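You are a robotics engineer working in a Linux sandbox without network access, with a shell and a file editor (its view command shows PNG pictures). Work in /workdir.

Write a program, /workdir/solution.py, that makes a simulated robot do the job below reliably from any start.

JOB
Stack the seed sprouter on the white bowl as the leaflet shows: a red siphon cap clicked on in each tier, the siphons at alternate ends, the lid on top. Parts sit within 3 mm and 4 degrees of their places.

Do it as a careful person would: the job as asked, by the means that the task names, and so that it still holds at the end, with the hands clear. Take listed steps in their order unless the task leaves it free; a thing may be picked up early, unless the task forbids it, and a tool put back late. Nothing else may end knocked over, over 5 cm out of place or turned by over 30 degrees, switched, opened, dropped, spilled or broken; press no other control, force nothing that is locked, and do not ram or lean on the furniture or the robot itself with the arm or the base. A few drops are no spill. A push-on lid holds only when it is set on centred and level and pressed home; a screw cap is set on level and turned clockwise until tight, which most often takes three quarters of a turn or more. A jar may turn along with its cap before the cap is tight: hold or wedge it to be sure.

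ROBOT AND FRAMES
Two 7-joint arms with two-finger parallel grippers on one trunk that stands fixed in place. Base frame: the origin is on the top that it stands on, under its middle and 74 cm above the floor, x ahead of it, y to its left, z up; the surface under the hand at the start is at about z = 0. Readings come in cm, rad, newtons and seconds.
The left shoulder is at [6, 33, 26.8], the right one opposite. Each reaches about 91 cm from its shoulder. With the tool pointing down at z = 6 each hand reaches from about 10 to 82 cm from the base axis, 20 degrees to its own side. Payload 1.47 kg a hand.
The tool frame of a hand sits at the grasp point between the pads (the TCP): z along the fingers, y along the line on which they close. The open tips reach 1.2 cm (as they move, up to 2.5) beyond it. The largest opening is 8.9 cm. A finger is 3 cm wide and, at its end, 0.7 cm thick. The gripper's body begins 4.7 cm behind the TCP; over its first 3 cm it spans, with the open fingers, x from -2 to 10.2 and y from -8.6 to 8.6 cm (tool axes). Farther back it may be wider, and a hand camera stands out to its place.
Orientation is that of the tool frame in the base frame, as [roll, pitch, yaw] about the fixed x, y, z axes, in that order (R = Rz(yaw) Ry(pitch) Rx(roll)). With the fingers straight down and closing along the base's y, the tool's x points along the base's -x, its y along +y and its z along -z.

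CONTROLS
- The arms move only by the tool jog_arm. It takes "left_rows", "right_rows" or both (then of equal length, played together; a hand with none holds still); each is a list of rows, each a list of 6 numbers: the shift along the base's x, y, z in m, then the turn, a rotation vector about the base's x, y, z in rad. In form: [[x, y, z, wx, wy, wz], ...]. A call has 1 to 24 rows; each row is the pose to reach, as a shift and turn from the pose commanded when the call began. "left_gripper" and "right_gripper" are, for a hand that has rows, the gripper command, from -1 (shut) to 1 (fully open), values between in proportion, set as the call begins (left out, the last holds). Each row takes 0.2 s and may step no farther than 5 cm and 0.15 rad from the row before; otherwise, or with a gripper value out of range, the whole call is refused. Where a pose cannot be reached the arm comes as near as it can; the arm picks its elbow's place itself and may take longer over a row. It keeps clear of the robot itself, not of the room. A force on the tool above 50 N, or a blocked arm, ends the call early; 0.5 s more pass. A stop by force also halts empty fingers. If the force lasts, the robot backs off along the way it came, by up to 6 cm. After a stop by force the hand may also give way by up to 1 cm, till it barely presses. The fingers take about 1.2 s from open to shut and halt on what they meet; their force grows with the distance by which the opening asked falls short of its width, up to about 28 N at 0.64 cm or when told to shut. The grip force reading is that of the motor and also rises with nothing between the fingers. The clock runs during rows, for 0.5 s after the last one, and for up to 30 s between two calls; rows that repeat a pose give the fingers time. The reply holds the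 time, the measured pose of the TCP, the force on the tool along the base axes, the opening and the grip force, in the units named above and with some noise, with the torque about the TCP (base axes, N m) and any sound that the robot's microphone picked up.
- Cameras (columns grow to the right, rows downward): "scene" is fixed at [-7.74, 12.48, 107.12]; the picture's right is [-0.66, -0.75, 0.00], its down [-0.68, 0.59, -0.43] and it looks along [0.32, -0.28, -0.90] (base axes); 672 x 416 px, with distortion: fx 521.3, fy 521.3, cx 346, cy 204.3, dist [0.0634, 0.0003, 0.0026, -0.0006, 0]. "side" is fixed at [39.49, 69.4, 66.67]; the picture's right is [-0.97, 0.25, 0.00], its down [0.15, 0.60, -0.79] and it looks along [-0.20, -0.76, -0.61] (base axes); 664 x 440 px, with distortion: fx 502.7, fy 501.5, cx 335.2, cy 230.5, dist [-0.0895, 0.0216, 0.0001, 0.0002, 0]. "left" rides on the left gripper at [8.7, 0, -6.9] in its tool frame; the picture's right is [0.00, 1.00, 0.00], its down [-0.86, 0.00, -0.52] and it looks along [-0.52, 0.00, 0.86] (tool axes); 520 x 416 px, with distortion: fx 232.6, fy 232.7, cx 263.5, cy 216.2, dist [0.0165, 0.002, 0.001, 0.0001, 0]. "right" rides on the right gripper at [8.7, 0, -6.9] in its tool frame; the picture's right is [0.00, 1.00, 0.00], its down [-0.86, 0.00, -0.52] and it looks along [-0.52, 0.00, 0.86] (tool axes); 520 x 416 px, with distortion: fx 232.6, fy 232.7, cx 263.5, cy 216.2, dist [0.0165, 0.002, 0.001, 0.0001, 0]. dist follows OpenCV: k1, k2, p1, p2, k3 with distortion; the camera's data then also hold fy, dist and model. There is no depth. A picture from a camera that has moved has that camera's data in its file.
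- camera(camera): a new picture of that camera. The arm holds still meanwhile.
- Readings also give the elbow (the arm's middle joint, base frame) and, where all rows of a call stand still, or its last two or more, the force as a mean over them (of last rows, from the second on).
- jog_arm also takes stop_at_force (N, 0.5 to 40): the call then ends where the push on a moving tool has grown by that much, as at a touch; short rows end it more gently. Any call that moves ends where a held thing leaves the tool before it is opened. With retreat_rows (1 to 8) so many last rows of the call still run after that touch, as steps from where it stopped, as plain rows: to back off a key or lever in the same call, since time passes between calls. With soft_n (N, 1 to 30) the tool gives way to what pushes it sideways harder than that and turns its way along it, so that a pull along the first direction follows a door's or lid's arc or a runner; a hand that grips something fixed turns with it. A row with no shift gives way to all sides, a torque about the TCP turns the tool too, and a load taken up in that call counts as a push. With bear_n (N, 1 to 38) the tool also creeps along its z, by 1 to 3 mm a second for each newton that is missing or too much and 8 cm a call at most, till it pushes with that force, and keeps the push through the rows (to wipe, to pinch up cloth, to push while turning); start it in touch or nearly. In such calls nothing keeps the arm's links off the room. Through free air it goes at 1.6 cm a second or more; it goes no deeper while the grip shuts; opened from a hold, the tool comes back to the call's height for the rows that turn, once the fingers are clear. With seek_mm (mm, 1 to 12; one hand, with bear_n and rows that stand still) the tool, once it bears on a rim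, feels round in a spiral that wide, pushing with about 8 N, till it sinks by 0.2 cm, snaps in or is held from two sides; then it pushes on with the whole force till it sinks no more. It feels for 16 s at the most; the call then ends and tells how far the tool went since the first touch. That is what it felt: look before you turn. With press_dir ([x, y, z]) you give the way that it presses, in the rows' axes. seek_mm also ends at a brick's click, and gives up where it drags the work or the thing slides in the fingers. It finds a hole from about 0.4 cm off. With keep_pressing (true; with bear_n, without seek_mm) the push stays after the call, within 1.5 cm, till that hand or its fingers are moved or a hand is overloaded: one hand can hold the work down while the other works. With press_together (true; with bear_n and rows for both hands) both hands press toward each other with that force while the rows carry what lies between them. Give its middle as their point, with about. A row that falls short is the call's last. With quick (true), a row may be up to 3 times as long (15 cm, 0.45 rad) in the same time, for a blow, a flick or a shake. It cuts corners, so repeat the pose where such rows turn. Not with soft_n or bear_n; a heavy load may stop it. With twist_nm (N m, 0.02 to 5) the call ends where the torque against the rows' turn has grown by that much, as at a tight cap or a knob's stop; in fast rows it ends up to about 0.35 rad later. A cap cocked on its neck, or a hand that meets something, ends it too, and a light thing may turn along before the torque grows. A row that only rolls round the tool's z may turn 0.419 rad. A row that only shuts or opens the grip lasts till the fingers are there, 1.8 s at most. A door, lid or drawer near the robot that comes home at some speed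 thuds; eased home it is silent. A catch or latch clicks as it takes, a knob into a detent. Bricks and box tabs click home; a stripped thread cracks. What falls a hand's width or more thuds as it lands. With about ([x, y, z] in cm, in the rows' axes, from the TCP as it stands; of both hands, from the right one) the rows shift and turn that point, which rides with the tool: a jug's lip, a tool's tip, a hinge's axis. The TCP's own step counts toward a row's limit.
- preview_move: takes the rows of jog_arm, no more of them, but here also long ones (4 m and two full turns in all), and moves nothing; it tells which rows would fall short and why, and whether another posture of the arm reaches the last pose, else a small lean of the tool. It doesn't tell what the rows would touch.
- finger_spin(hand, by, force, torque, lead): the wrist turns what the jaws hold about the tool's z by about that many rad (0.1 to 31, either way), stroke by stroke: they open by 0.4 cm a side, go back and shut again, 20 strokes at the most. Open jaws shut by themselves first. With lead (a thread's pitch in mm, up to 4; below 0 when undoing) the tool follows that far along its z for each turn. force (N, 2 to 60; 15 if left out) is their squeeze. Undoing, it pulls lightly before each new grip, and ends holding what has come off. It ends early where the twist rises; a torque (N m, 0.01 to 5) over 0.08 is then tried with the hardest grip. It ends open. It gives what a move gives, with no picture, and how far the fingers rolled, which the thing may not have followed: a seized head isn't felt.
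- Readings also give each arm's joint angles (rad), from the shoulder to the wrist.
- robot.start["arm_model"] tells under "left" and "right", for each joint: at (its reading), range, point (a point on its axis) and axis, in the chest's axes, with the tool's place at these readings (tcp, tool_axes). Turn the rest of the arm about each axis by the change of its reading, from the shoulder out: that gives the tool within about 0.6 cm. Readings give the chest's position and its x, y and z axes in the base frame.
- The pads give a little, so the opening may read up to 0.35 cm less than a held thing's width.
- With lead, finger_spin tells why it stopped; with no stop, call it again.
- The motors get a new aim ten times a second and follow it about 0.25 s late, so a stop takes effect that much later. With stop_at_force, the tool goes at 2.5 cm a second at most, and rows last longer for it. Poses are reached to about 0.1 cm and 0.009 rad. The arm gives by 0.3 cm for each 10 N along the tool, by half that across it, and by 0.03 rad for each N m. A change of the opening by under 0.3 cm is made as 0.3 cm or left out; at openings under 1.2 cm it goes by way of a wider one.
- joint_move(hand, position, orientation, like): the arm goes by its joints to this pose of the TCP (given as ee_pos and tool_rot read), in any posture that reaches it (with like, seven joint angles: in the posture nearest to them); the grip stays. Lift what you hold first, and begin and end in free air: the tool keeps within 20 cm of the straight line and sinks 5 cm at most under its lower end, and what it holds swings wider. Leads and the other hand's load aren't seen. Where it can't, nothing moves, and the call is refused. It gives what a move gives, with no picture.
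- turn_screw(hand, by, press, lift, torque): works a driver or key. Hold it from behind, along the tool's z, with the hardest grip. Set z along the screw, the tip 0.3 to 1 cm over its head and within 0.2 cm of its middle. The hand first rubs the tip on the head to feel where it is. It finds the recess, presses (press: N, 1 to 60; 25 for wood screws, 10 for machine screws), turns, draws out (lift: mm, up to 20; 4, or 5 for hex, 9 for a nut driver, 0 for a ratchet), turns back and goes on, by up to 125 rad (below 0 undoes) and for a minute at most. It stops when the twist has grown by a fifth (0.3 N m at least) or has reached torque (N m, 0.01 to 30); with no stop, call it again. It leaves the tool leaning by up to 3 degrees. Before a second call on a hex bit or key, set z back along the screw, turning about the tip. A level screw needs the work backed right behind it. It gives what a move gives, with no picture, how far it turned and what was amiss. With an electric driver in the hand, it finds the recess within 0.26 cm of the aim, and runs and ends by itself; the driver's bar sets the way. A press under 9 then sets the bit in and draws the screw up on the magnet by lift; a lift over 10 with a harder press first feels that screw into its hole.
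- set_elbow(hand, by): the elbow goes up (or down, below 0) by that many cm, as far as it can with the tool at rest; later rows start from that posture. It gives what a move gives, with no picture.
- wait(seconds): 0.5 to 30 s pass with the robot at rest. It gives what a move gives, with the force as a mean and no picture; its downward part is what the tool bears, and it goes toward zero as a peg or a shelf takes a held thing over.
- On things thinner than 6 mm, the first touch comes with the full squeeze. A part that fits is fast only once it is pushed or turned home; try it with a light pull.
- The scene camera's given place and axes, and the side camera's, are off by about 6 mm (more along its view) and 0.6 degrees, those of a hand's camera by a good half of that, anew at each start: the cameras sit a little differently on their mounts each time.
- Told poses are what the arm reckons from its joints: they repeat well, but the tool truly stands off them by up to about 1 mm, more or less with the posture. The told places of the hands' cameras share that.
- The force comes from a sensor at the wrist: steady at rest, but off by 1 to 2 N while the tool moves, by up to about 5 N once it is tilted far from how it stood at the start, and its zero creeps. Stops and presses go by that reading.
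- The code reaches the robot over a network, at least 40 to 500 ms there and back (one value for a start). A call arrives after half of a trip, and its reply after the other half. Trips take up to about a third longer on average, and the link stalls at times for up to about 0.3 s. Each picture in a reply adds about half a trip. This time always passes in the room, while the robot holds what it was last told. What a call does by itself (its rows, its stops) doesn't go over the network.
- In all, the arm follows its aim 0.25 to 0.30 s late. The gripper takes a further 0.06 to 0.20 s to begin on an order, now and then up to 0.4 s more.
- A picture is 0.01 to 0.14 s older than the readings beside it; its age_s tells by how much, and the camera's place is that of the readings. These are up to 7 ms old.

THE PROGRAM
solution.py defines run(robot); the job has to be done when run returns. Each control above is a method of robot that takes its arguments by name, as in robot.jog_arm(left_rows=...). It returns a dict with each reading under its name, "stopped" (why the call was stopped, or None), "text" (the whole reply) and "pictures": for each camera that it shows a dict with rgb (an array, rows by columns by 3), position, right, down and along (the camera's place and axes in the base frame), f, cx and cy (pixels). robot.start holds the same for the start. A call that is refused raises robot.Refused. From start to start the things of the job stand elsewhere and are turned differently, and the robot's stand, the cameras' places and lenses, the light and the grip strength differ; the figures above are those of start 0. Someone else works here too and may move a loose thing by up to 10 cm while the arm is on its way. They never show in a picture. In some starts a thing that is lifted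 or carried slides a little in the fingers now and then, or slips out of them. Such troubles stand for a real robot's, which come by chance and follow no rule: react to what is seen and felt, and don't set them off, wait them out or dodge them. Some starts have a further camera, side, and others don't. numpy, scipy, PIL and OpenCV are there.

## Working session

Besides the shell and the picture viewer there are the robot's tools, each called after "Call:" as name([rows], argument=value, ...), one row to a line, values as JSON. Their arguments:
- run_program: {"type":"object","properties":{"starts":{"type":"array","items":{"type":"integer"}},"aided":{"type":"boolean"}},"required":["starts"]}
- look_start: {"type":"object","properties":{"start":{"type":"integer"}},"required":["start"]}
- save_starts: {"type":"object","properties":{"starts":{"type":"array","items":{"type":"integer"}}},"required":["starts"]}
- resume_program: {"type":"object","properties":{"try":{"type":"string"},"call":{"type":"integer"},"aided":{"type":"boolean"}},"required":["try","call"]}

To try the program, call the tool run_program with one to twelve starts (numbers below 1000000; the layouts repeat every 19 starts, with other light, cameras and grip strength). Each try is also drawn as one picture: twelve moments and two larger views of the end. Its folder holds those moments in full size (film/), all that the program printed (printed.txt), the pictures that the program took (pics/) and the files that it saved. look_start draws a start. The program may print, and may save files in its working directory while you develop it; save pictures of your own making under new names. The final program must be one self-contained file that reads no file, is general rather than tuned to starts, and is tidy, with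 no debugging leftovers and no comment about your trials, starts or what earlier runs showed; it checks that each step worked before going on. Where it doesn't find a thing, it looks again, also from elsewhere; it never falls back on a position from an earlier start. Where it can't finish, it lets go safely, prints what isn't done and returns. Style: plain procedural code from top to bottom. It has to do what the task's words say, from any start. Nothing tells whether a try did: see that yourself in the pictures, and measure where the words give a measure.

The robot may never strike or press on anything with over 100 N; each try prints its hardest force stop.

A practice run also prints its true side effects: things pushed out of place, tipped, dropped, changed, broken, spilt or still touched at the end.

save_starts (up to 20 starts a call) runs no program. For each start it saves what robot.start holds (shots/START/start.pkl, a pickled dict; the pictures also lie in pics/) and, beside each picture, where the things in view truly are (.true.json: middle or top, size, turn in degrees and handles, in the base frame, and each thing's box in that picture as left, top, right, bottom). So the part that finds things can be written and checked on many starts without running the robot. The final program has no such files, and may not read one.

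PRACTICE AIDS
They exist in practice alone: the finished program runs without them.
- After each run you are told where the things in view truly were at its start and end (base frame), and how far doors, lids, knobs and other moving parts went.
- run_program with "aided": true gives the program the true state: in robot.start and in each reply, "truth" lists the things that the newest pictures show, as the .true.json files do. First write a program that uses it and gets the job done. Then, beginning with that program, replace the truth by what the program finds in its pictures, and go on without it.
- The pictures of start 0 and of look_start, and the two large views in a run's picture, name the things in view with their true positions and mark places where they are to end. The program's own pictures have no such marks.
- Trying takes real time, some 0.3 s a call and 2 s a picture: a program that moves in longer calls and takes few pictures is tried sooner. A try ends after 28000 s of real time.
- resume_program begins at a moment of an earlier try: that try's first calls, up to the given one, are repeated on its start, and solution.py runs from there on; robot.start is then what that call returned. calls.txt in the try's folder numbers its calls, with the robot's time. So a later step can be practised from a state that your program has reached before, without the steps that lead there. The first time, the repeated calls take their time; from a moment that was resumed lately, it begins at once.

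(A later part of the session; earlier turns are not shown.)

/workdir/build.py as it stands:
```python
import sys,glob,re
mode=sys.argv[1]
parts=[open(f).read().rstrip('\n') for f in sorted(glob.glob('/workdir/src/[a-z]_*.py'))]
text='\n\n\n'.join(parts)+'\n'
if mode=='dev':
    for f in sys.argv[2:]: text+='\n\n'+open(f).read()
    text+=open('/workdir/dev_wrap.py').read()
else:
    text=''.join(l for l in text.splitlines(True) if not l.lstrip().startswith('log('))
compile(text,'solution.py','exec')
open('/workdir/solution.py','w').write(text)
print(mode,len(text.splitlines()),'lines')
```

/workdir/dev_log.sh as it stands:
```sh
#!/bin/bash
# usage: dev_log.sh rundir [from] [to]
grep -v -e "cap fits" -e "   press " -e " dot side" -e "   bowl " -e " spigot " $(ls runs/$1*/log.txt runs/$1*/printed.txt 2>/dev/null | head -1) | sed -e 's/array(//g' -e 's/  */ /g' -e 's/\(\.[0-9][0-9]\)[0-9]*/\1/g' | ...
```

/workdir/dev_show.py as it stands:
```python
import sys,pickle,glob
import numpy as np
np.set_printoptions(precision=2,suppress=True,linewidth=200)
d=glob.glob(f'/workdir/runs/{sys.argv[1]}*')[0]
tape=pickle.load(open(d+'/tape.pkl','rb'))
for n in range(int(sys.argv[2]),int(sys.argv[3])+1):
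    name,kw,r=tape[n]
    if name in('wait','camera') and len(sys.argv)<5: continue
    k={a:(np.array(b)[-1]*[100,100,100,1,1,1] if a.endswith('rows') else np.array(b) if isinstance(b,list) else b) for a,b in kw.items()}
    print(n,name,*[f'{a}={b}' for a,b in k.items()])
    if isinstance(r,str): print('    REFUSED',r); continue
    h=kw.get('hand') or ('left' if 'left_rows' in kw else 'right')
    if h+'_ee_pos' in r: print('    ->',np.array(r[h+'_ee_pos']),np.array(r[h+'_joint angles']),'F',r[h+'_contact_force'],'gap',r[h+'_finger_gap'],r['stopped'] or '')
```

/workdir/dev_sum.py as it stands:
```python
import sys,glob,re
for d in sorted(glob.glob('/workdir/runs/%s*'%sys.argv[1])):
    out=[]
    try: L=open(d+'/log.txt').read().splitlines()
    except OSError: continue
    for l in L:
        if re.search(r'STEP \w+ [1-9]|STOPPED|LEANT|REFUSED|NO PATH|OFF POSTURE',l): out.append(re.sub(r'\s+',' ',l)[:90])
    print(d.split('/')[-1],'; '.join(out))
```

```bash
cd /workdir && python build.py dev && rm -rf /tmp/src_027 && cp -r src /tmp/src_027
```

```text
dev 2005 lines
```

Call:
run_program(starts=[124,125,126,127,128,129,130,131,132,133,134,135])

```text
start 124: the program ran to its end; ended at 863 s after 597 calls; force stops 0; side effects: none; picture: runs/027_start124/film.png
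truly, at the start (base frame, cm): drip bowl middle [23.8, 5.0, 2.4], turned 103.0 degrees; sprouting tier middle [28.6, 21.7, 2.9], turned 4.0 degrees; sprouting tier middle [27.6, 34.8, 2.9], turned 4.0 degrees; sprouting tier middle [29.9, -12.6, 2.9], turned -2.0 degrees; sprouter lid middle [32.1, -32.5, 2.3], turned 163.0 degrees; siphon cap middle [17.7, -12.8, 2.0], turned -92.0 degrees; siphon cap middle [18.1, -20.7, 1.8], turned -111.0 degrees; siphon cap middle [10.3, -23.3, 0.9], turned -70.0 degrees; sprouter leaflet middle [51.4, 7.0, 13.3], turned -87.0 degrees; siphon board middle [26.7, -19.1, 0.5], turned -92.0 degrees; tray board middle [28.1, 28.2, 0.5], turned -86.0 degrees
truly, at the end (base frame, cm): drip bowl middle [23.8, 5.0, 2.4], turned 103.0 degrees; sprouting tier middle [23.6, 5.0, 9.6], turned -77.0 degrees; sprouting tier middle [23.6, 5.0, 13.0], turned 103.0 degrees; sprouting tier middle [23.7, 5.0, 6.2], turned 103.0 degrees; sprouter lid middle [23.7, 5.0, 15.9], turned -77.0 degrees; siphon cap middle [22.6, 9.7, 6.1], turned -169.0 degrees; siphon cap middle [24.7, 0.4, 9.5], turned -146.0 degrees; siphon cap middle [22.5, 9.7, 12.9], turned 15.0 degrees; tray board middle [28.1, 28.2, 0.5], turned -86.0 degrees; siphon board middle [26.7, -19.1, 0.5], turned -92.0 degrees; sprouter leaflet middle [51.4, 7.0, 13.3], turned -87.0 degrees
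The sprouter is stacked.
cpu 16.5

start 125: the program ran to its end; ended at 863 s after 642 calls; force stops 0; side effects: none; picture: runs/027_start125/film.png
truly, at the start (base frame, cm): drip bowl middle [25.6, 9.7, 2.4], turned -99.0 degrees; sprouting tier middle [27.2, 26.9, 2.9], turned -5.0 degrees; sprouting tier middle [27.7, 44.7, 2.9], turned -77.0 degrees; sprouting tier middle [31.1, -7.7, 2.9], turned -1.0 degrees; sprouter lid middle [32.0, -24.8, 2.4], turned 12.0 degrees; siphon cap middle [21.0, -6.4, 1.8], turned 60.0 degrees; siphon cap middle [18.8, -14.1, 2.0], turned -91.0 degrees; siphon cap middle [10.9, -21.4, 0.9], turned -134.0 degrees; sprouter leaflet middle [49.7, 21.4, 13.3], turned -90.0 degrees; tray board middle [27.8, 33.5, 0.5], turned -95.0 degrees; siphon board middle [28.0, -14.3, 0.5], turned -91.0 degrees
truly, at the end (base frame, cm): drip bowl middle [25.6, 9.7, 2.4], turned -99.0 degrees; sprouting tier middle [25.7, 9.6, 9.6], turned 82.0 degrees; sprouting tier middle [25.7, 9.6, 13.0], turned -99.0 degrees; sprouting tier middle [25.6, 9.7, 6.2], turned -98.0 degrees; sprouter lid middle [25.7, 9.6, 15.9], turned 81.0 degrees; siphon cap middle [25.0, 4.9, 6.1], turned -39.0 degrees; siphon cap middle [26.4, 14.4, 9.5], turned -8.0 degrees; siphon cap middle [25.0, 4.8, 12.9], turned -73.0 degrees; sprouter leaflet middle [49.7, 21.4, 13.3], turned -90.0 degrees; tray board middle [27.8, 33.5, 0.5], turned -95.0 degrees; siphon board middle [28.0, -14.3, 0.5], turned -91.0 degrees
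The sprouter is stacked.
cpu 18.1

start 126: the program ran to its end; ended at 635 s after 477 calls; force stops 0; side effects: none; picture: runs/027_start126/film.png
truly, at the start (base frame, cm): drip bowl middle [32.6, 0.1, 2.4], turned 150.0 degrees; sprouting tier middle [35.0, 16.1, 2.9], turned -4.0 degrees; sprouting tier middle [39.1, 31.6, 2.9], turned -92.0 degrees; sprouting tier middle [35.2, -16.0, 2.9], turned 172.0 degrees; sprouter lid middle [34.9, -31.0, 2.4], turned 0.0 degrees; siphon cap middle [22.7, -18.4, 2.0], turned -90.0 degrees; siphon cap middle [22.7, -24.4, 2.0], turned -90.0 degrees; siphon cap middle [18.9, -27.5, 1.2], turned -170.0 degrees; sprouter leaflet middle [56.4, 0.1, 13.3], turned -90.0 degrees; siphon board middle [31.9, -24.4, 0.5], turned -90.0 degrees; tray board middle [35.4, 22.7, 0.5], turned -94.0 degrees
truly, at the end (base frame, cm): drip bowl middle [32.6, 0.1, 2.4], turned 150.0 degrees; sprouting tier middle [32.8, 0.1, 9.6], turned -29.0 degrees; sprouting tier middle [32.7, 0.1, 13.0], turned 151.0 degrees; sprouting tier middle [32.7, 0.1, 6.2], turned 150.0 degrees; sprouter lid middle [32.6, 0.2, 15.9], turned -29.0 degrees; siphon cap middle [28.5, 2.4, 6.1], turned -112.0 degrees; siphon cap middle [37.0, -2.3, 9.5], turned -17.0 degrees; siphon cap middle [28.5, 2.5, 12.9], turned -179.0 degrees; siphon board middle [31.9, -24.4, 0.5], turned -90.0 degrees; tray board middle [35.4, 22.7, 0.5], turned -94.0 degrees
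The sprouter is stacked.
cpu 14.6

start 127: the program ran to its end; ended at 700 s after 528 calls; force stops 0; side effects: none; picture: runs/027_start127/film.png
truly, at the start (base frame, cm): drip bowl middle [35.5, 3.7, 2.4], turned 23.0 degrees; sprouting tier middle [39.8, 21.6, 2.9], turned 11.0 degrees; sprouting tier middle [36.2, 37.7, 2.9], turned 125.0 degrees; sprouting tier middle [41.8, -13.5, 2.9], turned -170.0 degrees; sprouter lid middle [42.1, -28.8, 2.4], turned -86.0 degrees; siphon cap middle [27.7, -13.4, 2.0], turned -90.0 degrees; siphon cap middle [30.7, -21.8, 1.8], turned -136.0 degrees; siphon cap middle [20.8, -25.8, 0.9], turned 70.0 degrees; siphon board middle [36.9, -19.4, 0.5], turned -90.0 degrees; tray board middle [38.5, 28.1, 0.5], turned -79.0 degrees; sprouter leaflet middle [62.4, 0.5, 13.3], turned -87.0 degrees
truly, at the end (base frame, cm): drip bowl middle [35.6, 3.7, 2.4], turned 23.0 degrees; sprouting tier middle [35.7, 3.7, 9.6], turned -157.0 degrees; sprouting tier middle [35.6, 3.7, 13.0], turned 23.0 degrees; sprouting tier middle [35.6, 3.8, 6.2], turned 23.0 degrees; sprouter lid middle [35.6, 3.7, 15.9], turned 24.0 degrees; siphon cap middle [40.0, 5.7, 6.1], turned -58.0 degrees; siphon cap middle [31.3, 1.8, 9.5], turned -164.0 degrees; siphon cap middle [40.0, 5.6, 12.9], turned -174.0 degrees; tray board middle [38.5, 28.1, 0.5], turned -79.0 degrees; siphon board middle [36.9, -19.4, 0.5], turned -90.0 degrees
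The sprouter is stacked.
cpu 15.9

start 128: the program ran to its end; ended at 640 s after 435 calls; force stops 0; side effects: none; picture: runs/027_start128/film.png
truly, at the start (base frame, cm): drip bowl middle [27.2, -4.8, 2.4], turned 41.0 degrees; sprouting tier middle [33.1, 12.8, 2.9], turned -3.0 degrees; sprouting tier middle [31.9, 30.9, 2.9], turned 8.0 degrees; sprouting tier middle [36.6, -23.0, 2.9], turned 94.0 degrees; sprouter lid middle [39.6, -42.8, 2.3], turned 134.0 degrees; siphon cap middle [25.2, -24.3, 1.8], turned -7.0 degrees; siphon cap middle [22.7, -29.4, 2.0], turned -90.0 degrees; siphon cap middle [24.2, -37.5, 1.8], turned 52.0 degrees; sprouter leaflet middle [56.0, -4.6, 13.3], turned -90.0 degrees; siphon board middle [31.9, -29.4, 0.5], turned -90.0 degrees; tray board middle [33.5, 19.3, 0.5], turned -93.0 degrees
truly, at the end (base frame, cm): drip bowl middle [27.2, -4.8, 2.4], turned 41.0 degrees; sprouting tier middle [27.3, -4.8, 9.6], turned -140.0 degrees; sprouting tier middle [27.2, -4.8, 13.0], turned 41.0 degrees; sprouting tier middle [27.2, -4.8, 6.2], turned 40.0 degrees; sprouter lid middle [27.2, -4.8, 15.9], turned -139.0 degrees; siphon cap middle [30.9, -1.7, 6.1], turned 11.0 degrees; siphon cap middle [23.6, -7.9, 9.5], turned -107.0 degrees; siphon cap middle [30.9, -1.7, 12.9], turned 100.0 degrees; siphon board middle [31.9, -29.4, 0.5], turned -90.0 degrees; tray board middle [33.5, 19.3, 0.5], turned -93.0 degrees; sprouter leaflet middle [56.0, -4.6, 13.3], turned -90.0 degrees
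The sprouter is stacked.
cpu 11.6

start 129: the program ran to its end; ended at 947 s after 623 calls; force stops 0; side effects: none; picture: runs/027_start129/film.png
truly, at the start (base frame, cm): drip bowl middle [29.4, 4.6, 2.4], turned -94.0 degrees; sprouting tier middle [27.5, 20.8, 2.9], turned -177.0 degrees; sprouting tier middle [27.9, 41.4, 2.9], turned 46.0 degrees; sprouting tier middle [34.1, -13.6, 2.9], turned -7.0 degrees; sprouter lid middle [34.5, -29.4, 2.4], turned -30.0 degrees; siphon cap middle [23.0, -7.8, 1.8], turned -33.0 degrees; siphon cap middle [22.9, -15.8, 1.8], turned -128.0 degrees; siphon cap middle [17.1, -21.2, 0.9], turned -83.0 degrees; sprouter leaflet middle [57.8, 3.6, 13.3], turned -89.0 degrees; tray board middle [29.9, 31.1, 0.5], turned -88.0 degrees; siphon board middle [30.4, -19.8, 0.5], turned -97.0 degrees
truly, at the end (base frame, cm): drip bowl middle [29.4, 4.6, 2.4], turned -94.0 degrees; sprouting tier middle [29.5, 4.6, 9.6], turned 86.0 degrees; sprouting tier middle [29.5, 4.5, 13.0], turned -94.0 degrees; sprouting tier middle [29.5, 4.6, 6.2], turned -94.0 degrees; sprouter lid middle [29.5, 4.5, 15.9], turned 86.0 degrees; siphon cap middle [29.2, -0.2, 6.1], turned -3.0 degrees; siphon cap middle [29.8, 9.3, 9.5], turned 89.0 degrees; siphon cap middle [29.1, -0.3, 12.9], turned 95.0 degrees; tray board middle [29.9, 31.1, 0.5], turned -88.0 degrees; siphon board middle [30.4, -19.8, 0.5], turned -97.0 degrees
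The sprouter is stacked.
cpu 25.0

start 130: the program ran to its end; ended at 667 s after 473 calls; force stops 0; side effects: none; picture: runs/027_start130/film.png
truly, at the start (base frame, cm): drip bowl middle [35.8, -2.3, 2.4], turned -109.0 degrees; sprouting tier middle [39.3, 16.0, 2.9], turned -1.0 degrees; sprouting tier middle [41.8, 34.0, 2.9], turned 63.0 degrees; sprouting tier middle [41.0, -20.0, 2.9], turned -2.0 degrees; sprouter lid middle [42.7, -37.4, 2.4], turned -151.0 degrees; siphon cap middle [29.0, -14.1, 1.8], turned -174.0 degrees; siphon cap middle [28.6, -26.2, 2.0], turned -92.0 degrees; siphon cap middle [28.5, -30.3, 1.8], turned -5.0 degrees; sprouter leaflet middle [61.9, -0.8, 13.3], turned -90.0 degrees; siphon board middle [37.8, -26.5, 0.5], turned -92.0 degrees; tray board middle [39.4, 22.6, 0.5], turned -91.0 degrees
truly, at the end (base frame, cm): drip bowl middle [35.8, -2.3, 2.4], turned -109.0 degrees; sprouting tier middle [35.8, -2.3, 9.6], turned 71.0 degrees; sprouting tier middle [35.7, -2.3, 13.0], turned -109.0 degrees; sprouting tier middle [35.8, -2.3, 6.2], turned -109.0 degrees; sprouter lid middle [35.7, -2.2, 15.9], turned -109.0 degrees; siphon cap middle [34.3, -6.9, 6.1], turned 93.0 degrees; siphon cap middle [37.4, 2.3, 9.5], turned -128.0 degrees; siphon cap middle [34.2, -6.9, 12.9], turned -151.0 degrees; siphon board middle [37.8, -26.5, 0.5], turned -92.0 degrees; tray board middle [39.4, 22.6, 0.5], turned -91.0 degrees
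The sprouter is stacked.
cpu 13.3

start 131: the program ran to its end; ended at 835 s after 613 calls; force stops 0; side effects: none; picture: runs/027_start131/film.png
truly, at the start (base frame, cm): drip bowl middle [34.1, 2.1, 2.4], turned -145.0 degrees; sprouting tier middle [32.4, 21.4, 2.9], turned 160.0 degrees; sprouting tier middle [38.2, 36.2, 2.9], turned -11.0 degrees; sprouting tier middle [35.2, -16.6, 2.9], turned 0.0 degrees; sprouter lid middle [35.7, -32.5, 2.4], turned 146.0 degrees; siphon cap middle [23.2, -11.9, 1.8], turned 41.0 degrees; siphon cap middle [23.0, -23.3, 2.0], turned -90.0 degrees; siphon cap middle [15.0, -27.2, 0.9], turned -174.0 degrees; sprouter leaflet middle [57.5, 4.8, 13.3], turned -90.0 degrees; siphon board middle [32.2, -23.3, 0.5], turned -90.0 degrees; tray board middle [32.5, 25.8, 0.5], turned -97.0 degrees
truly, at the end (base frame, cm): drip bowl middle [34.1, 2.1, 2.4], turned -145.0 degrees; sprouting tier middle [34.2, 2.0, 9.6], turned 35.0 degrees; sprouting tier middle [34.1, 2.1, 13.0], turned -145.0 degrees; sprouting tier middle [34.2, 2.0, 6.2], turned -145.0 degrees; sprouter lid middle [34.1, 2.1, 15.9], turned -145.0 degrees; siphon cap middle [30.2, -0.7, 6.1], turned -120.0 degrees; siphon cap middle [38.1, 4.8, 9.5], turned -34.0 degrees; siphon cap middle [30.2, -0.7, 12.9], turned -70.0 degrees; tray board middle [32.5, 25.8, 0.5], turned -97.0 degrees; siphon board middle [32.2, -23.3, 0.5], turned -90.0 degrees
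The sprouter is stacked.
cpu 24.3

start 132: the program ran to its end; ended at 1072 s after 784 calls; force stops 0; side effects: none; picture: runs/027_start132/film.png
truly, at the start (base frame, cm): drip bowl middle [24.8, 7.6, 2.4], turned 94.0 degrees; sprouting tier middle [27.0, 24.6, 2.9], turned -11.0 degrees; sprouting tier middle [29.5, 37.5, 2.9], turned -11.0 degrees; sprouting tier middle [29.9, -12.8, 2.9], turned 0.0 degrees; sprouter lid middle [29.9, -26.0, 2.4], turned 0.0 degrees; siphon cap middle [17.9, -10.3, 1.8], turned -173.0 degrees; siphon cap middle [17.7, -19.4, 2.0], turned -90.0 degrees; siphon cap middle [11.4, -21.1, 0.9], turned -89.0 degrees; sprouter leaflet middle [52.6, 9.9, 13.3], turned -90.0 degrees; siphon board middle [26.9, -19.4, 0.5], turned -90.0 degrees; tray board middle [28.3, 31.0, 0.5], turned -101.0 degrees
truly, at the end (base frame, cm): drip bowl middle [17.3, -1.5, 2.4], turned 159.0 degrees; sprouting tier middle [33.6, 0.4, 5.4], turned -10.0 degrees; sprouting tier middle [30.3, -15.1, 2.9], turned -24.0 degrees; sprouting tier middle [33.6, 0.4, 2.0], turned 170.0 degrees; sprouter lid middle [30.2, -28.8, 2.4], turned -6.0 degrees; siphon cap middle [28.8, 1.2, 1.9], turned -137.0 degrees; siphon cap middle [38.3, -0.4, 5.3], turned -82.0 degrees; siphon cap middle [11.4, -21.1, 0.9], turned -89.0 degrees; tray board middle [28.3, 31.0, 0.5], turned -101.0 degrees; siphon board middle [27.2, -21.0, 0.5], turned -88.0 degrees; sprouter leaflet middle [52.6, 9.9, 13.3], turned -90.0 degrees
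Not done: tier 3, the cap of tier 3, the lid.
cpu 19.3

start 133: the program ran to its end; ended at 872 s after 588 calls; force stops 0; side effects: none; picture: runs/027_start133/film.png
truly, at the start (base frame, cm): drip bowl middle [23.4, -9.1, 2.4], turned -172.0 degrees; sprouting tier middle [25.7, 9.5, 2.9], turned -138.0 degrees; sprouting tier middle [34.6, 24.0, 2.9], turned -13.0 degrees; sprouting tier middle [29.9, -27.8, 2.9], turned 0.0 degrees; sprouter lid middle [36.8, -45.2, 2.4], turned -164.0 degrees; siphon cap middle [17.7, -28.4, 2.0], turned -90.0 degrees; siphon cap middle [19.0, -32.3, 1.8], turned 22.0 degrees; siphon cap middle [16.7, -36.2, 1.8], turned 101.0 degrees; sprouter leaflet middle [51.9, -10.1, 13.3], turned -93.0 degrees; siphon board middle [26.9, -34.4, 0.5], turned -90.0 degrees; tray board middle [27.7, 14.5, 0.5], turned -102.0 degrees
truly, at the end (base frame, cm): drip bowl middle [23.4, -9.1, 2.4], turned -172.0 degrees; sprouting tier middle [23.5, -9.2, 9.6], turned 8.0 degrees; sprouting tier middle [23.5, -9.2, 13.0], turned -171.0 degrees; sprouting tier middle [23.5, -9.1, 6.2], turned -172.0 degrees; sprouter lid middle [23.5, -9.2, 15.9], turned -171.0 degrees; siphon cap middle [18.7, -9.8, 6.1], turned -92.0 degrees; siphon cap middle [28.2, -8.5, 9.5], turned 33.0 degrees; siphon cap middle [18.8, -10.0, 12.9], turned -35.0 degrees; siphon board middle [26.9, -34.4, 0.5], turned -90.0 degrees; sprouter leaflet middle [51.9, -10.1, 13.3], turned -93.0 degrees; tray board middle [27.7, 14.5, 0.5], turned -102.0 degrees
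The sprouter is stacked.
cpu 20.9

start 134: the program ran to its end; ended at 801 s after 570 calls; force stops 0; side effects: none; picture: runs/027_start134/film.png
truly, at the start (base frame, cm): drip bowl middle [32.2, 5.1, 2.4], turned -122.0 degrees; sprouting tier middle [34.6, 23.4, 2.9], turned -3.0 degrees; sprouting tier middle [35.3, 36.6, 2.9], turned -3.0 degrees; sprouting tier middle [34.9, -12.8, 2.9], turned 0.0 degrees; sprouter lid middle [40.2, -32.6, 2.3], turned 108.0 degrees; siphon cap middle [22.9, -10.1, 1.8], turned -130.0 degrees; siphon cap middle [22.7, -19.4, 2.0], turned -90.0 degrees; siphon cap middle [26.9, -23.8, 1.8], turned -1.0 degrees; sprouter leaflet middle [57.8, 2.5, 13.3], turned -88.0 degrees; siphon board middle [31.9, -19.4, 0.5], turned -90.0 degrees; tray board middle [35.0, 30.0, 0.5], turned -93.0 degrees
truly, at the end (base frame, cm): drip bowl middle [32.3, 5.1, 2.4], turned -122.0 degrees; sprouting tier middle [32.2, 5.1, 9.6], turned 58.0 degrees; sprouting tier middle [32.1, 5.1, 13.0], turned -122.0 degrees; sprouting tier middle [32.3, 5.1, 6.2], turned -122.0 degrees; sprouter lid middle [32.1, 5.0, 15.9], turned -122.0 degrees; siphon cap middle [29.7, 1.0, 6.1], turned -4.0 degrees; siphon cap middle [34.7, 9.2, 9.5], turned -127.0 degrees; siphon cap middle [29.6, 1.0, 12.9], turned -7.0 degrees; tray board middle [35.0, 30.0, 0.5], turned -93.0 degrees; siphon board middle [31.9, -19.4, 0.5], turned -90.0 degrees
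The sprouter is stacked.
cpu 17.4

start 135: the program ran to its end; ended at 1006 s after 657 calls; force stops 0; side effects: none; picture: runs/027_start135/film.png
truly, at the start (base frame, cm): drip bowl middle [40.4, -4.9, 2.4], turned 72.0 degrees; sprouting tier middle [36.6, 13.7, 2.9], turned 0.0 degrees; sprouting tier middle [32.2, 28.8, 2.9], turned 46.0 degrees; sprouting tier middle [39.9, -22.8, 2.9], turned 0.0 degrees; sprouter lid middle [43.1, -39.7, 2.4], turned 108.0 degrees; siphon cap middle [29.3, -24.1, 1.8], turned 12.0 degrees; siphon cap middle [28.1, -32.4, 1.8], turned -153.0 degrees; siphon cap middle [22.7, -35.8, 1.1], turned -156.0 degrees; siphon board middle [36.9, -29.4, 0.5], turned -90.0 degrees; tray board middle [36.6, 20.3, 0.5], turned -90.0 degrees; sprouter leaflet middle [62.0, -8.0, 13.3], turned -88.0 degrees
truly, at the end (base frame, cm): drip bowl middle [33.7, -2.9, 2.4], turned 76.0 degrees; sprouting tier middle [33.8, -2.9, 9.6], turned -104.0 degrees; sprouting tier middle [33.7, -3.0, 13.0], turned 76.0 degrees; sprouting tier middle [33.7, -2.9, 6.2], turned 76.0 degrees; sprouter lid middle [33.7, -2.9, 15.9], turned 76.0 degrees; siphon cap middle [34.9, 1.7, 6.1], turned 60.0 degrees; siphon cap middle [32.6, -7.6, 9.5], turned 96.0 degrees; siphon cap middle [34.9, 1.7, 12.9], turned 105.0 degrees; siphon board middle [36.9, -29.4, 0.5], turned -90.0 degrees; tray board middle [36.6, 20.3, 0.5], turned -90.0 degrees
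The sprouter is stacked.
cpu 28.0
```

```bash
cd /workdir && python dev_sum.py 027; W=210 ./dev_log.sh 027_start132 0 330
```

```text
027_start124 
027_start125 
027_start126 [339 448s] STEP fit_siphon 1 level 3; [365 488s] REFUSED left [ 1.43 0.53 -0.41 1.95 -1.01 0.29 -1.48] [ 1.4 1.15 -0.19 0.8 -0.4
027_start127 [104 138s] STEP stack_tier 1 level 0
027_start128 
027_start129 [439 657s] STEP fit_siphon 1 level 3
027_start130 [309 436s] OFF POSTURE left [-0.45 -0.02 0.04 2.41 0.57 1.06 -2.34] [ 0.12 -0.02 -0.53 2.4
027_start131 [158 222s] STEP fit_siphon 1 level 1; [435 596s] STOPPED joint_move stopped (left hand): the held thing left the tool; the comma; [448 612s] STEP fit_siphon 1 level 3
027_start132 [36 42s] STEP get_ready 1 level 0; [402 539s] STOPPED joint_move stopped (right hand): the held thing left the tool; the comm; [418 562s] STEP stack_tier 1 level 2; [466 634s] STEP stack_tier 2 level 2; [499 678s] STEP stack_tier 3 level 2; [558 756s] STEP stack_tier 4 level 2; [608 826s] STEP stack_tier 5 level 2; [658 896s] STEP stack_tier 6 level 2; [711 970s] STEP stack_tier 7 level 2
027_start133 [101 156s] REFUSED left [ 1.22 0.63 -0.25 1.35 0.07 1.54 0.53] [1.2 1.18 0.14 0.6 0.22 1.7; [103 158s] REFUSED left [ 1.2 0.93 -0.02 0.95 0.14 1.65 0.65] [1.2 1.18 0.14 0.6 0.22 1.75; [115 175s] STEP fit_siphon 1 level 1; [125 191s] REFUSED left [ 1.05 0.92 0.4 1. -0.48 1.8 0.06] [ 1.08 1.22 0.53 0.61 -0.11 1.7; [127 192s] REFUSED left [ 1.06 1.08 0.48 0.79 -0.29 1.77 0.5 ] [ 1.08 1.22 0.53 0.61 -0.11; [139 210s] STEP fit_siphon 2 level 1; [548 819s] STEP close_lid 1 level 3
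027_start134 [74 107s] STOPPED jog_arm stopped in row 4 (right hand): the held thing left the tool; the; [86 124s] STEP stack_tier 1 level 0; [407 575s] STOPPED jog_arm stopped in row 4 (left hand): the held thing left the tool; the; [419 592s] STEP fit_siphon 1 level 3
027_start135 [23 33s] STEP get_ready 1 level 0; [399 603s] STEP fit_siphon 1 level 3; [428 649s] STEP fit_siphon 2 level 3; [463 704s] STEP fit_siphon 3 level 3
[0 0s] STEP get_ready 0 level 0
[17 20s] leaflet 0.94 [43. 10. 0.] 0.0
[17 20s] survey ('lid', [ 30.4, -25.9, 1.8]), 0.96) ('tier', [27.2, 24.5, 4.9]), 0.89) ('tier', [ 30. , -12.7, 4.9]), 0.74) ('tier', [30. , 37.7, 4.9]), 0.66) ('tier', [26.4, 6.9, 4.9]), 0.44) ('tier', [ 30.4, 
[36 42s] survey ('lid', [ 30.4, -25.9, 1.8]), 0.95) ('tier', [27.2, 24.9, 4.9]), 0.89) ('tier', [ 30. , -12.7, 4.9]), 0.74) ('tier', [30. , 37.7, 4.9]), 0.66) ('tier', [ 30.8, -25.1, 4.9]), 0.43) ('tier', [20. 
[36 42s] STEP get_ready 1 level 0
[68 78s] mount right [-0.06 0.28 -0.16] [-0.25 -0.24 0.16] bias 0.35 [0.09 0.22 0.16 0.13 0.14 0.11] [18.58 9.15 4.78] arm 0.03
[92 110s] mount left [ 0.18 0.28 -0.19] [-0.14 0.13 -0.21] bias 0.14 [0.14 0.07 0.06 0.23 0.09] [18.56 9.14 4.78] arm 0.02
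[92 110s] dot 4.0
[92 110s] STEP stack_tier 0 level 0
[106 129s] tier [ 29.92 -12.77 4.81] 0.01 tilt 0.14 shift [-0.08 -0.07 -0.09] found 1.0 0.03 
[106 129s] grip ('right', 0.82, [ 2. , -4.86, 0.45]), [ 0.61, -0.54, 0. , 2.9 , -0. , 0.78, 0.61]))
[116 142s] tier [ 29.89 -12.81 4.87] 0.12 tilt 0.19 shift [-0.03 -0.04 0.06] found 0.99 0.03 
[118 148s] lowered [-0.03 0.04 -0.1 ] [0. 0.2 0.1] False
[119 149s] shut 0.29 [0.2 0.1 0.1] [ 2.02 -4.86 0.35]
[126 157s] stack [18.61 9.18 4.74] 92.63 shift [ 0.06 0.04 -0.04] found 1.0 0.04 tilt 0.01 
[132 163s] in hand [ 2.04 -4.84 0.31] shift [ 0.02 0.02 -0.04] turn [ 0.07 -0.18 -0.06] found 1.0 0.08 
[136 170s] lowered [0.04 0.05 0.43] [0.1 0.3 0.2] True
[136 170s] nest 0.03 [0.05, 0.01, 0.02]
[139 172s] pull [0. 0.] [0.01 0.04 0.04] [ 0. -0.2 0.5]
[146 180s] on stack tier [0.01 0.02 0.05] yaw 0.41 tilt 0.42 found 0.98 0.04 
[146 180s] STEP fit_siphon 0 level 1
[158 194s] cap [ 17.97 -10.46 1.78] [-0.99 -0.13 0. ] found 0.93 0.04 
[164 200s] cap [ 17.97 -10.46 1.77] [-0.99 -0.12 0. ] found 0.9 0.03 
[164 200s] end -1.0 facing 0.56 ratio 0.3
[164 200s] cap plan ('left', 4.9, 60, [-0.1 , 0. , 2.65]), [ 0.87, 0. , -0.5 ]), [ 1.34, 0.19, 0.2 , 2.26, -0.74, 0.9 , -0.94]))
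[176 219s] cap from hover [-0.03 -0.03 -0.03] found 1.0 
[181 228s] lowered [ 0.04 -0.01 0.01] [ 0. -0.4 0.1] False
[182 229s] shut 1.68 [ 0.2 -0.5 0.5] [-0.06 0. 2.64]
[190 244s] lowered [0.01 0.05 0.78] [ 0.2 -0.6 0.7] True
[190 244s] set down 0.18 1.68
[203 260s] cap [ 30.01 -12.72 1.99] [0. 0. 1.] found 0.95 0.06 
[203 260s] end 1.0 facing 1.0 ratio 1.34
[203 260s] end 1.0 facing 0.83 ratio 1.3
[203 260s] cap plan ('right', 1.52, None, [0. , 0. , 2.3]), [ 0., 0., -1.]), [ 0.7 , -0.3 , -0. , 2.77, -0. , 0.67, 0.7 ]))
[214 274s] cap from hover [ 0.07 -0.01 -0.02] found 0.94 
[217 281s] lowered [-0.01 0.01 0.02] [0.2 0.2 0.1] False
[218 282s] shut 1.68 [ 0.1 0.2 -0.2] [0.02 0. 2.32]
[223 289s] stack [18.62 9.18 8.18] 92.95 shift [ 0.02 0. -0.02] found 1.0 0.02 tilt 0.01 
[229 295s] cap in hand [-0.07 0.02 -0.05] found 1.0 
[235 304s] lowered [0. 0.04 0.5 ] [0.3 0.4 0.4] True
[235 304s] cap touch [0. 0.04 0.1 ] [0.3 0.4 0.4]
[241 310s] stack [18.61 9.23 8.18] 92.97 shift [-0.01 0.05 0. ] found 1.0 0.02 tilt 0.03 
[241 310s] cap in tier [ 4.85 -0.01 -1.8 ] 2.62
[247 320s] lowered [-0.01 0.03 0.66] [0.4 0.2 0.1] True
[253 325s] HEARD ['heard: snap'] snap
[260 336s] stack [18.61 9.25 8.19] 92.99 shift [-0.01 0.02 0.01] found 0.99 0.03 tilt 0.04 
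[260 336s] cap in tier [ 4.88 -0.01 -1.8 ] 2.78
[260 336s] STEP stack_tier 0 level 1
[269 349s] tier [27.01 24.55 4.88] 168.89 tilt 0.17 shift [-0.19 -0.35 -0.02] found 0.98 0.03 
[269 349s] grip ('right', 1.08, [2. , 4.86, 0.45]), [ 1.17, 0.45, 0. , 1.79, 0. , 0.9 , -1.78]))
[279 367s] tier [27.04 24.6 4.86] -11.0 tilt 0.11 shift [ 0.03 0.05 -0.02] found 1.0 0.03 
[284 376s] lowered [ 0.02 0.04 -0.02] [0.5 0. 0.1] False
[285 378s] shut 0.29 [0.4 0.1 0.1] [2.01 4.86 0.41]
[290 384s] stack [18.59 9.25 8.17] 92.86 shift [-0.01 0. -0.02] found 1.0 0.04 tilt 0.03 
[296 390s] in hand [2. 4.87 0.44] shift [-0.01 0.01 0.02] turn [-0.11 -0.14 0.02] found 1.0 0.08 
[300 397s] lowered [0.06 0.03 0.39] [0.5 0.3 0.1] True
[300 397s] nest -0.01 [0.01, 0.05, 0.0]
[303 400s] pull [ 0.02 -0.08] [-0.04 -0.05 -0.01] [ 0.7 0.1 -0.2]
[310 408s] on stack tier [ 0.05 -0.04 0.02] yaw 0.46 tilt 0.4 found 0.96 0.04 
[310 408s] STEP fit_siphon 0 level 2
[322 421s] cap [ 17.7 -19.4 1.96] [0. 0. 1.] found 0.86 0.06 
[322 421s] end 1.0 facing 1.0 ratio 1.25
[322 421s] end 1.0 facing 0.82 ratio 1.21
[322 421s] cap plan ('left', 2.33, None, [0. , 0. , 2.3]), [ 0., 0., -1.]), [ 1.35, 0.38, -0. , 1.94, 0. , 0.82, 1.09]))
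```

View /workdir/runs/027_start132/film.png

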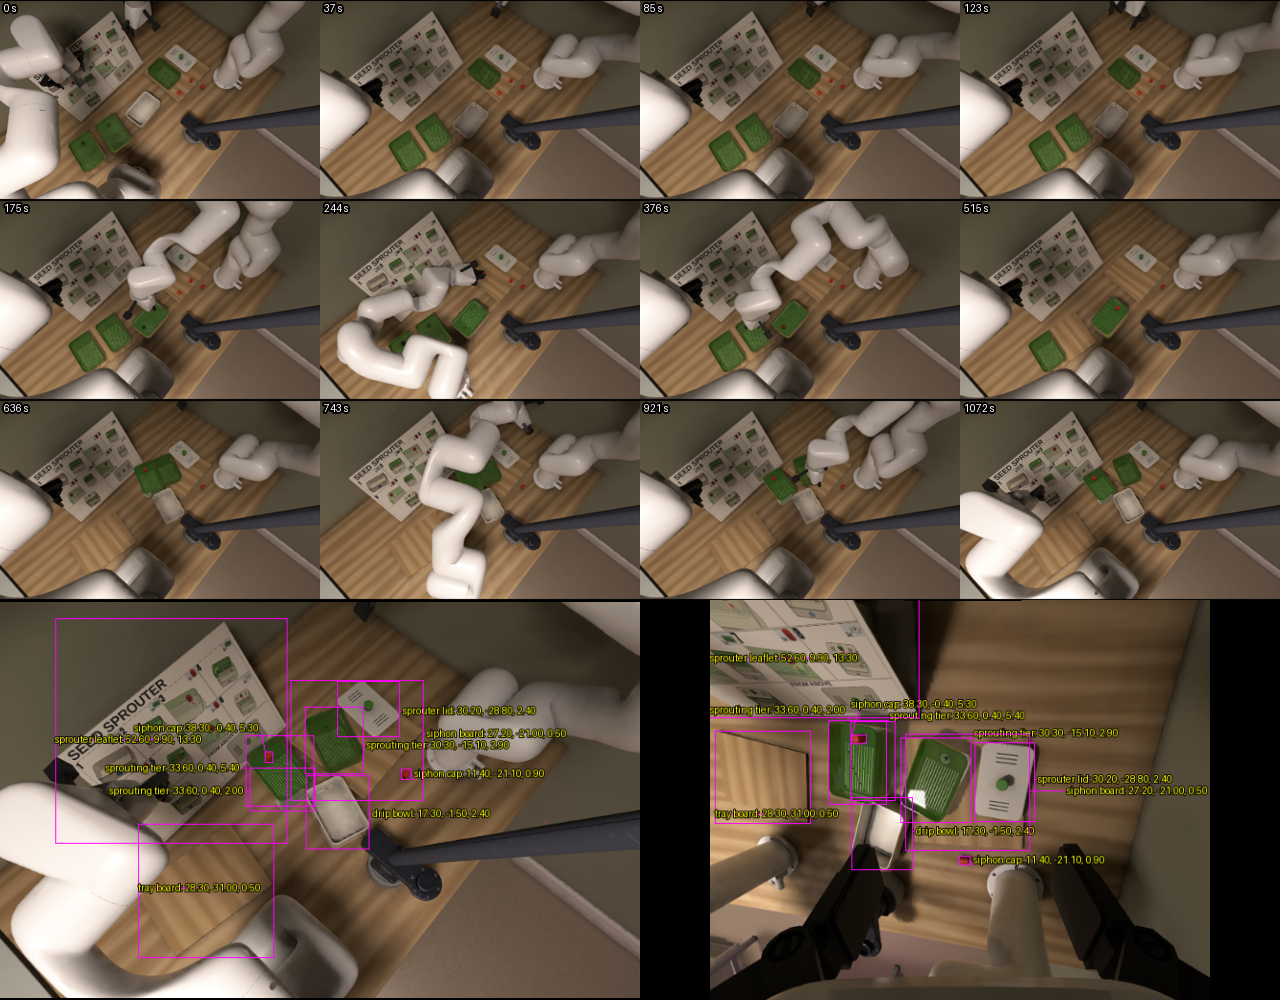

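```bash
cd /workdir && W=230 ./dev_log.sh 027_start132 375 470; python dev_show.py 027_start132 388 410
```

```text
[376 495s] HEARD ['heard: snap'] snap
[382 506s] stack [18.59 9.1 11.53] -86.99 shift [ 0.04 -0.09 -0.03] found 0.97 0.02 tilt 0.02 
[382 506s] cap in tier [ 4.85 -0.02 -1.8 ] 2.64
[382 506s] STEP stack_tier 0 level 2
[385 510s] tier [29.51 37.5 4.85] 168.93 tilt 0.29 shift [-0.49 -0.2 -0.05] found 1.0 0.03 
[385 510s] grip ('right', 1.05, [ 2. , -4.86, 0.45]), [ 1.27, 0.94, -0. , 0.97, -0. , 1.23, 1.46]))
[393 525s] tier [29.54 37.52 4.85] -10.93 tilt 0.08 shift [ 0.03 0.02 -0. ] found 1.0 0.03 
[398 535s] lowered [ 0.01 0.01 -0.03] [ 0.2 0.2 -0.1] False
[399 536s] shut 0.29 [ 0.1 0.2 -0.2] [ 1.99 -4.86 0.43]
[402 539s] STOPPED joint_move stopped (right hand): the held thing left the tool; the commanded pose is now the measured one
[408 551s] on stack tier [-0.03 -0.01 -3.24] yaw 0.15 tilt 0.33 found 0.9 0.05 
[408 551s] stack [18.6 9.08 11.58] -86.84 shift [ 0.01 -0.02 0.06] found 0.89 0.03 tilt 0.03 
[418 562s] survey ('lid', [ 30. , -25.9, 1.8]), 0.97) ('tier', [20. , 25.7, 4.9]), 0.72) ('tier', [ 30.4, -24.7, 4.9]), 0.49) ('tier', [ 6. , -32.7, 4.9]), 0.41) ('tier', [48.8, -9.1, 4.9]), 0.39) ('tier', [48.8, 28.5, 4.9]), 0.37
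[418 562s] STEP stack_tier 1 level 2
[422 568s] tier [20.15 25.74 4.87] 33.86 tilt 0.24 shift [ 0.15 0.04 -0.03] found 0.97 0.03 
[422 568s] grip ('right', 3.34, [-2. , -4.86, 0.45]), [1.25, 0.51, 0. , 1.68, 0. , 0.95, 0.66]))
[432 587s] tier [20.22 25.7 4.87] 34.16 tilt 0.81 shift [ 0.06 -0.03 -0. ] found 0.97 0.04 
[437 597s] lowered [ 0.04 0.04 -0.1 ] [ 0.2 -0.2 -0.4] False
[438 598s] shut 0.29 [ 0.1 -0.3 -0.3] [-2.05 -4.86 0.32]
[443 605s] stack [21.7 -0.89 11.56] -36.32 shift [ 3.1 -9.97 -0.02] found 0.52 0.21 tilt 0.01 
[455 622s] on stack tier [ 0.02 0.14 -0.01] yaw -0.43 tilt 0.05 found 0.01 1.22 
[455 622s] stack [23.71 -2.26 11.59] -3.53 shift [ 5.11 -11.34 0. ] found 0.11 0.62 tilt 0.0 
[466 634s] survey ('lid', [ 30.4, -28.7, 1.8]), 0.93) ('tier', [ 30. , -15.1, 4.9]), 0.59) ('tier', [33.2, -3.1, 4.9]), 0.49) ('tier', [ 30.4, -28.3, 4.9]), 0.45) ('tier', [19.6, 10.5, 4.9]), 0.42) ('tier', [ 6. , -32.7, 4.9]), 0.
[466 634s] STEP stack_tier 2 level 2
388 joint_move hand=right position=[25.54 11.06 52.7 ] like=[ 0.65 -0.06  0.35  1.33  0.27  1.6   0.94] orientation=[-2.78  0.04  0.12]
    -> [25.49 11.1  52.64] [ 0.62 -0.06  0.39  1.33  0.28  1.6   0.93] F [0.3, 0.2, -0.2] gap 8.87 
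389 joint_move hand=right position=[25.31 -5.29 19.17] like=[0.42 0.06 0.31 2.12 0.32 1.56 0.67] orientation=[ 2.98  0.65 -0.09]
    -> [25.27 -5.23 19.23] [0.47 0.05 0.26 2.12 0.33 1.55 0.67] F [0.2, 0.5, -0.5] gap 8.87 
390 joint_move hand=right position=[26.61 33.11 11.17] like=[ 1.27  0.94 -0.    0.97 -0.    1.23  1.46] orientation=[-3.14 -0.   -0.19]
    -> [26.6  33.14 11.17] [ 1.27  0.94  0.01  0.97 -0.01  1.23  1.46] F [0.3, 0.3, -0.5] gap 8.87 
391 jog_arm right_rows=[0. 0. 0. 0. 0. 0.] right_gripper=-0.4382022471910113
    -> [26.57 33.19 11.21] [ 1.27  0.94  0.01  0.97 -0.01  1.23  1.46] F [0.3, 0.1, -0.4] gap 2.49 
394 jog_arm right_rows=[ 0.04 -0.08  0.   -0.    0.   -0.  ]
    -> [26.68 33.07 11.15] [ 1.26  0.95  0.01  0.96 -0.01  1.24  1.47] F [0.4, -0.1, -0.2] gap 2.49 
395 jog_arm right_rows=[-0.07  0.04  0.06  0.   -0.01  0.01]
    -> [26.58 33.17 11.28] [ 1.27  0.94  0.    0.96 -0.01  1.24  1.47] F [0.2, 0.1, -0.5] gap 2.49 
396 jog_arm right_rows=[ 0.03 -0.06 -0.07  0.    0.01 -0.  ]
    -> [26.62 33.08 11.13] [ 1.27  0.93  0.01  0.98 -0.01  1.22  1.46] F [0.3, 0.2, -0.4] gap 2.49 
397 jog_arm right_rows=[-0.01  0.03 -4.64 -0.    0.   -0.  ] stop_at_force=4.5
    -> [26.58 32.97  6.51] [ 1.27  0.98  0.    1.04 -0.01  1.12  1.47] F [0.4, 0.0, -0.1] gap 2.49 
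398 jog_arm right_rows=[ 0.03  0.14 -1.22 -0.    0.    0.01] stop_at_force=3.5
    -> [26.62 33.12  5.26] [ 1.27  1.    0.01  1.03 -0.01  1.11  1.47] F [0.2, 0.2, -0.1] gap 2.49 
399 jog_arm right_rows=[0. 0. 0. 0. 0. 0.] right_gripper=-1.0
    -> [26.62 33.13  5.27] [ 1.27  1.    0.01  1.03 -0.01  1.11  1.47] F [0.1, 0.2, -0.2] gap 0.29 
400 jog_arm right_rows=[0. 0. 1. 0. 0. 0.]
    -> [26.63 33.16  6.29] [ 1.26  0.99  0.01  1.02 -0.01  1.13  1.46] F [0.3, -0.2, -1.0] gap 0.29 
401 jog_arm right_rows=[-0.02 -0.05  4.92  0.    0.    0.  ]
    -> [26.64 33.11 11.19] [ 1.26  0.94  0.01  0.97 -0.01  1.23  1.46] F [0.3, 0.0, -1.3] gap 0.29 
402 joint_move hand=right position=[15.24  6.26 19.65] like=[ 1.24 -0.18  0.09  2.33  0.02  0.99 -0.3 ] orientation=[-3.14 -0.    1.62]
    -> [19.33 18.17 20.5 ] [1.24 0.21 0.08 1.86 0.   1.06 0.33] F [0.5, 0.0, -0.1] gap 0.0 stopped (right hand): the held thing left the tool; the commanded pose is now the measured one
403 jog_arm right_rows=[0. 0. 0. 0. 0. 0.] right_gripper=-0.4382022471910113
    -> [19.4  18.27 20.39] [1.24 0.21 0.08 1.85 0.   1.07 0.33] F [0.3, -0.2, -0.5] gap 2.49 
404 jog_arm right_rows=[0.  0.  3.5 0.  0.  0. ]
    -> [19.34 18.25 23.89] [1.23 0.18 0.08 1.79 0.   1.16 0.34] F [0.6, 0.2, -0.2] gap 2.49 
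405 joint_move hand=right position=[21.94  7.17 22.56] like=[ 0.94 -0.09 -0.01  2.21  0.59  1.16 -1.96] orientation=[-3.14 -0.54  2.62]
    -> [21.98  7.15 22.6 ] [ 0.94 -0.09 -0.    2.21  0.59  1.16 -1.96] F [0.2, 0.2, -0.3] gap 2.49 
406 jog_arm right_rows=[0. 0. 0. 0. 0. 0.] right_gripper=1.0
    -> [21.94  7.09 22.57] [ 0.94 -0.09  0.    2.21  0.59  1.16 -1.96] F [0.1, 0.5, -0.5] gap 8.87 
409 joint_move hand=right position=[29.29 -1.32 28.23] like=[ 0.69 -0.32  0.    2.27  0.49  1.23 -1.44] orientation=[-3.   -0.44  1.92]
    -> [29.3  -1.36 28.17] [ 0.69 -0.32 -0.01  2.27  0.49  1.23 -1.44] F [0.1, 0.2, -0.5] gap 8.87 
410 joint_move hand=right position=[ 32.97 -10.    32.19] like=[ 0.47 -0.52  0.    2.31  0.4   1.29 -0.98] orientation=[-2.95 -0.34  1.31]
    -> [ 32.96 -10.01  32.22] [ 0.47 -0.52 -0.    2.31  0.4   1.29 -0.98] F [0.1, 0.1, -0.3] gap 8.87 
```

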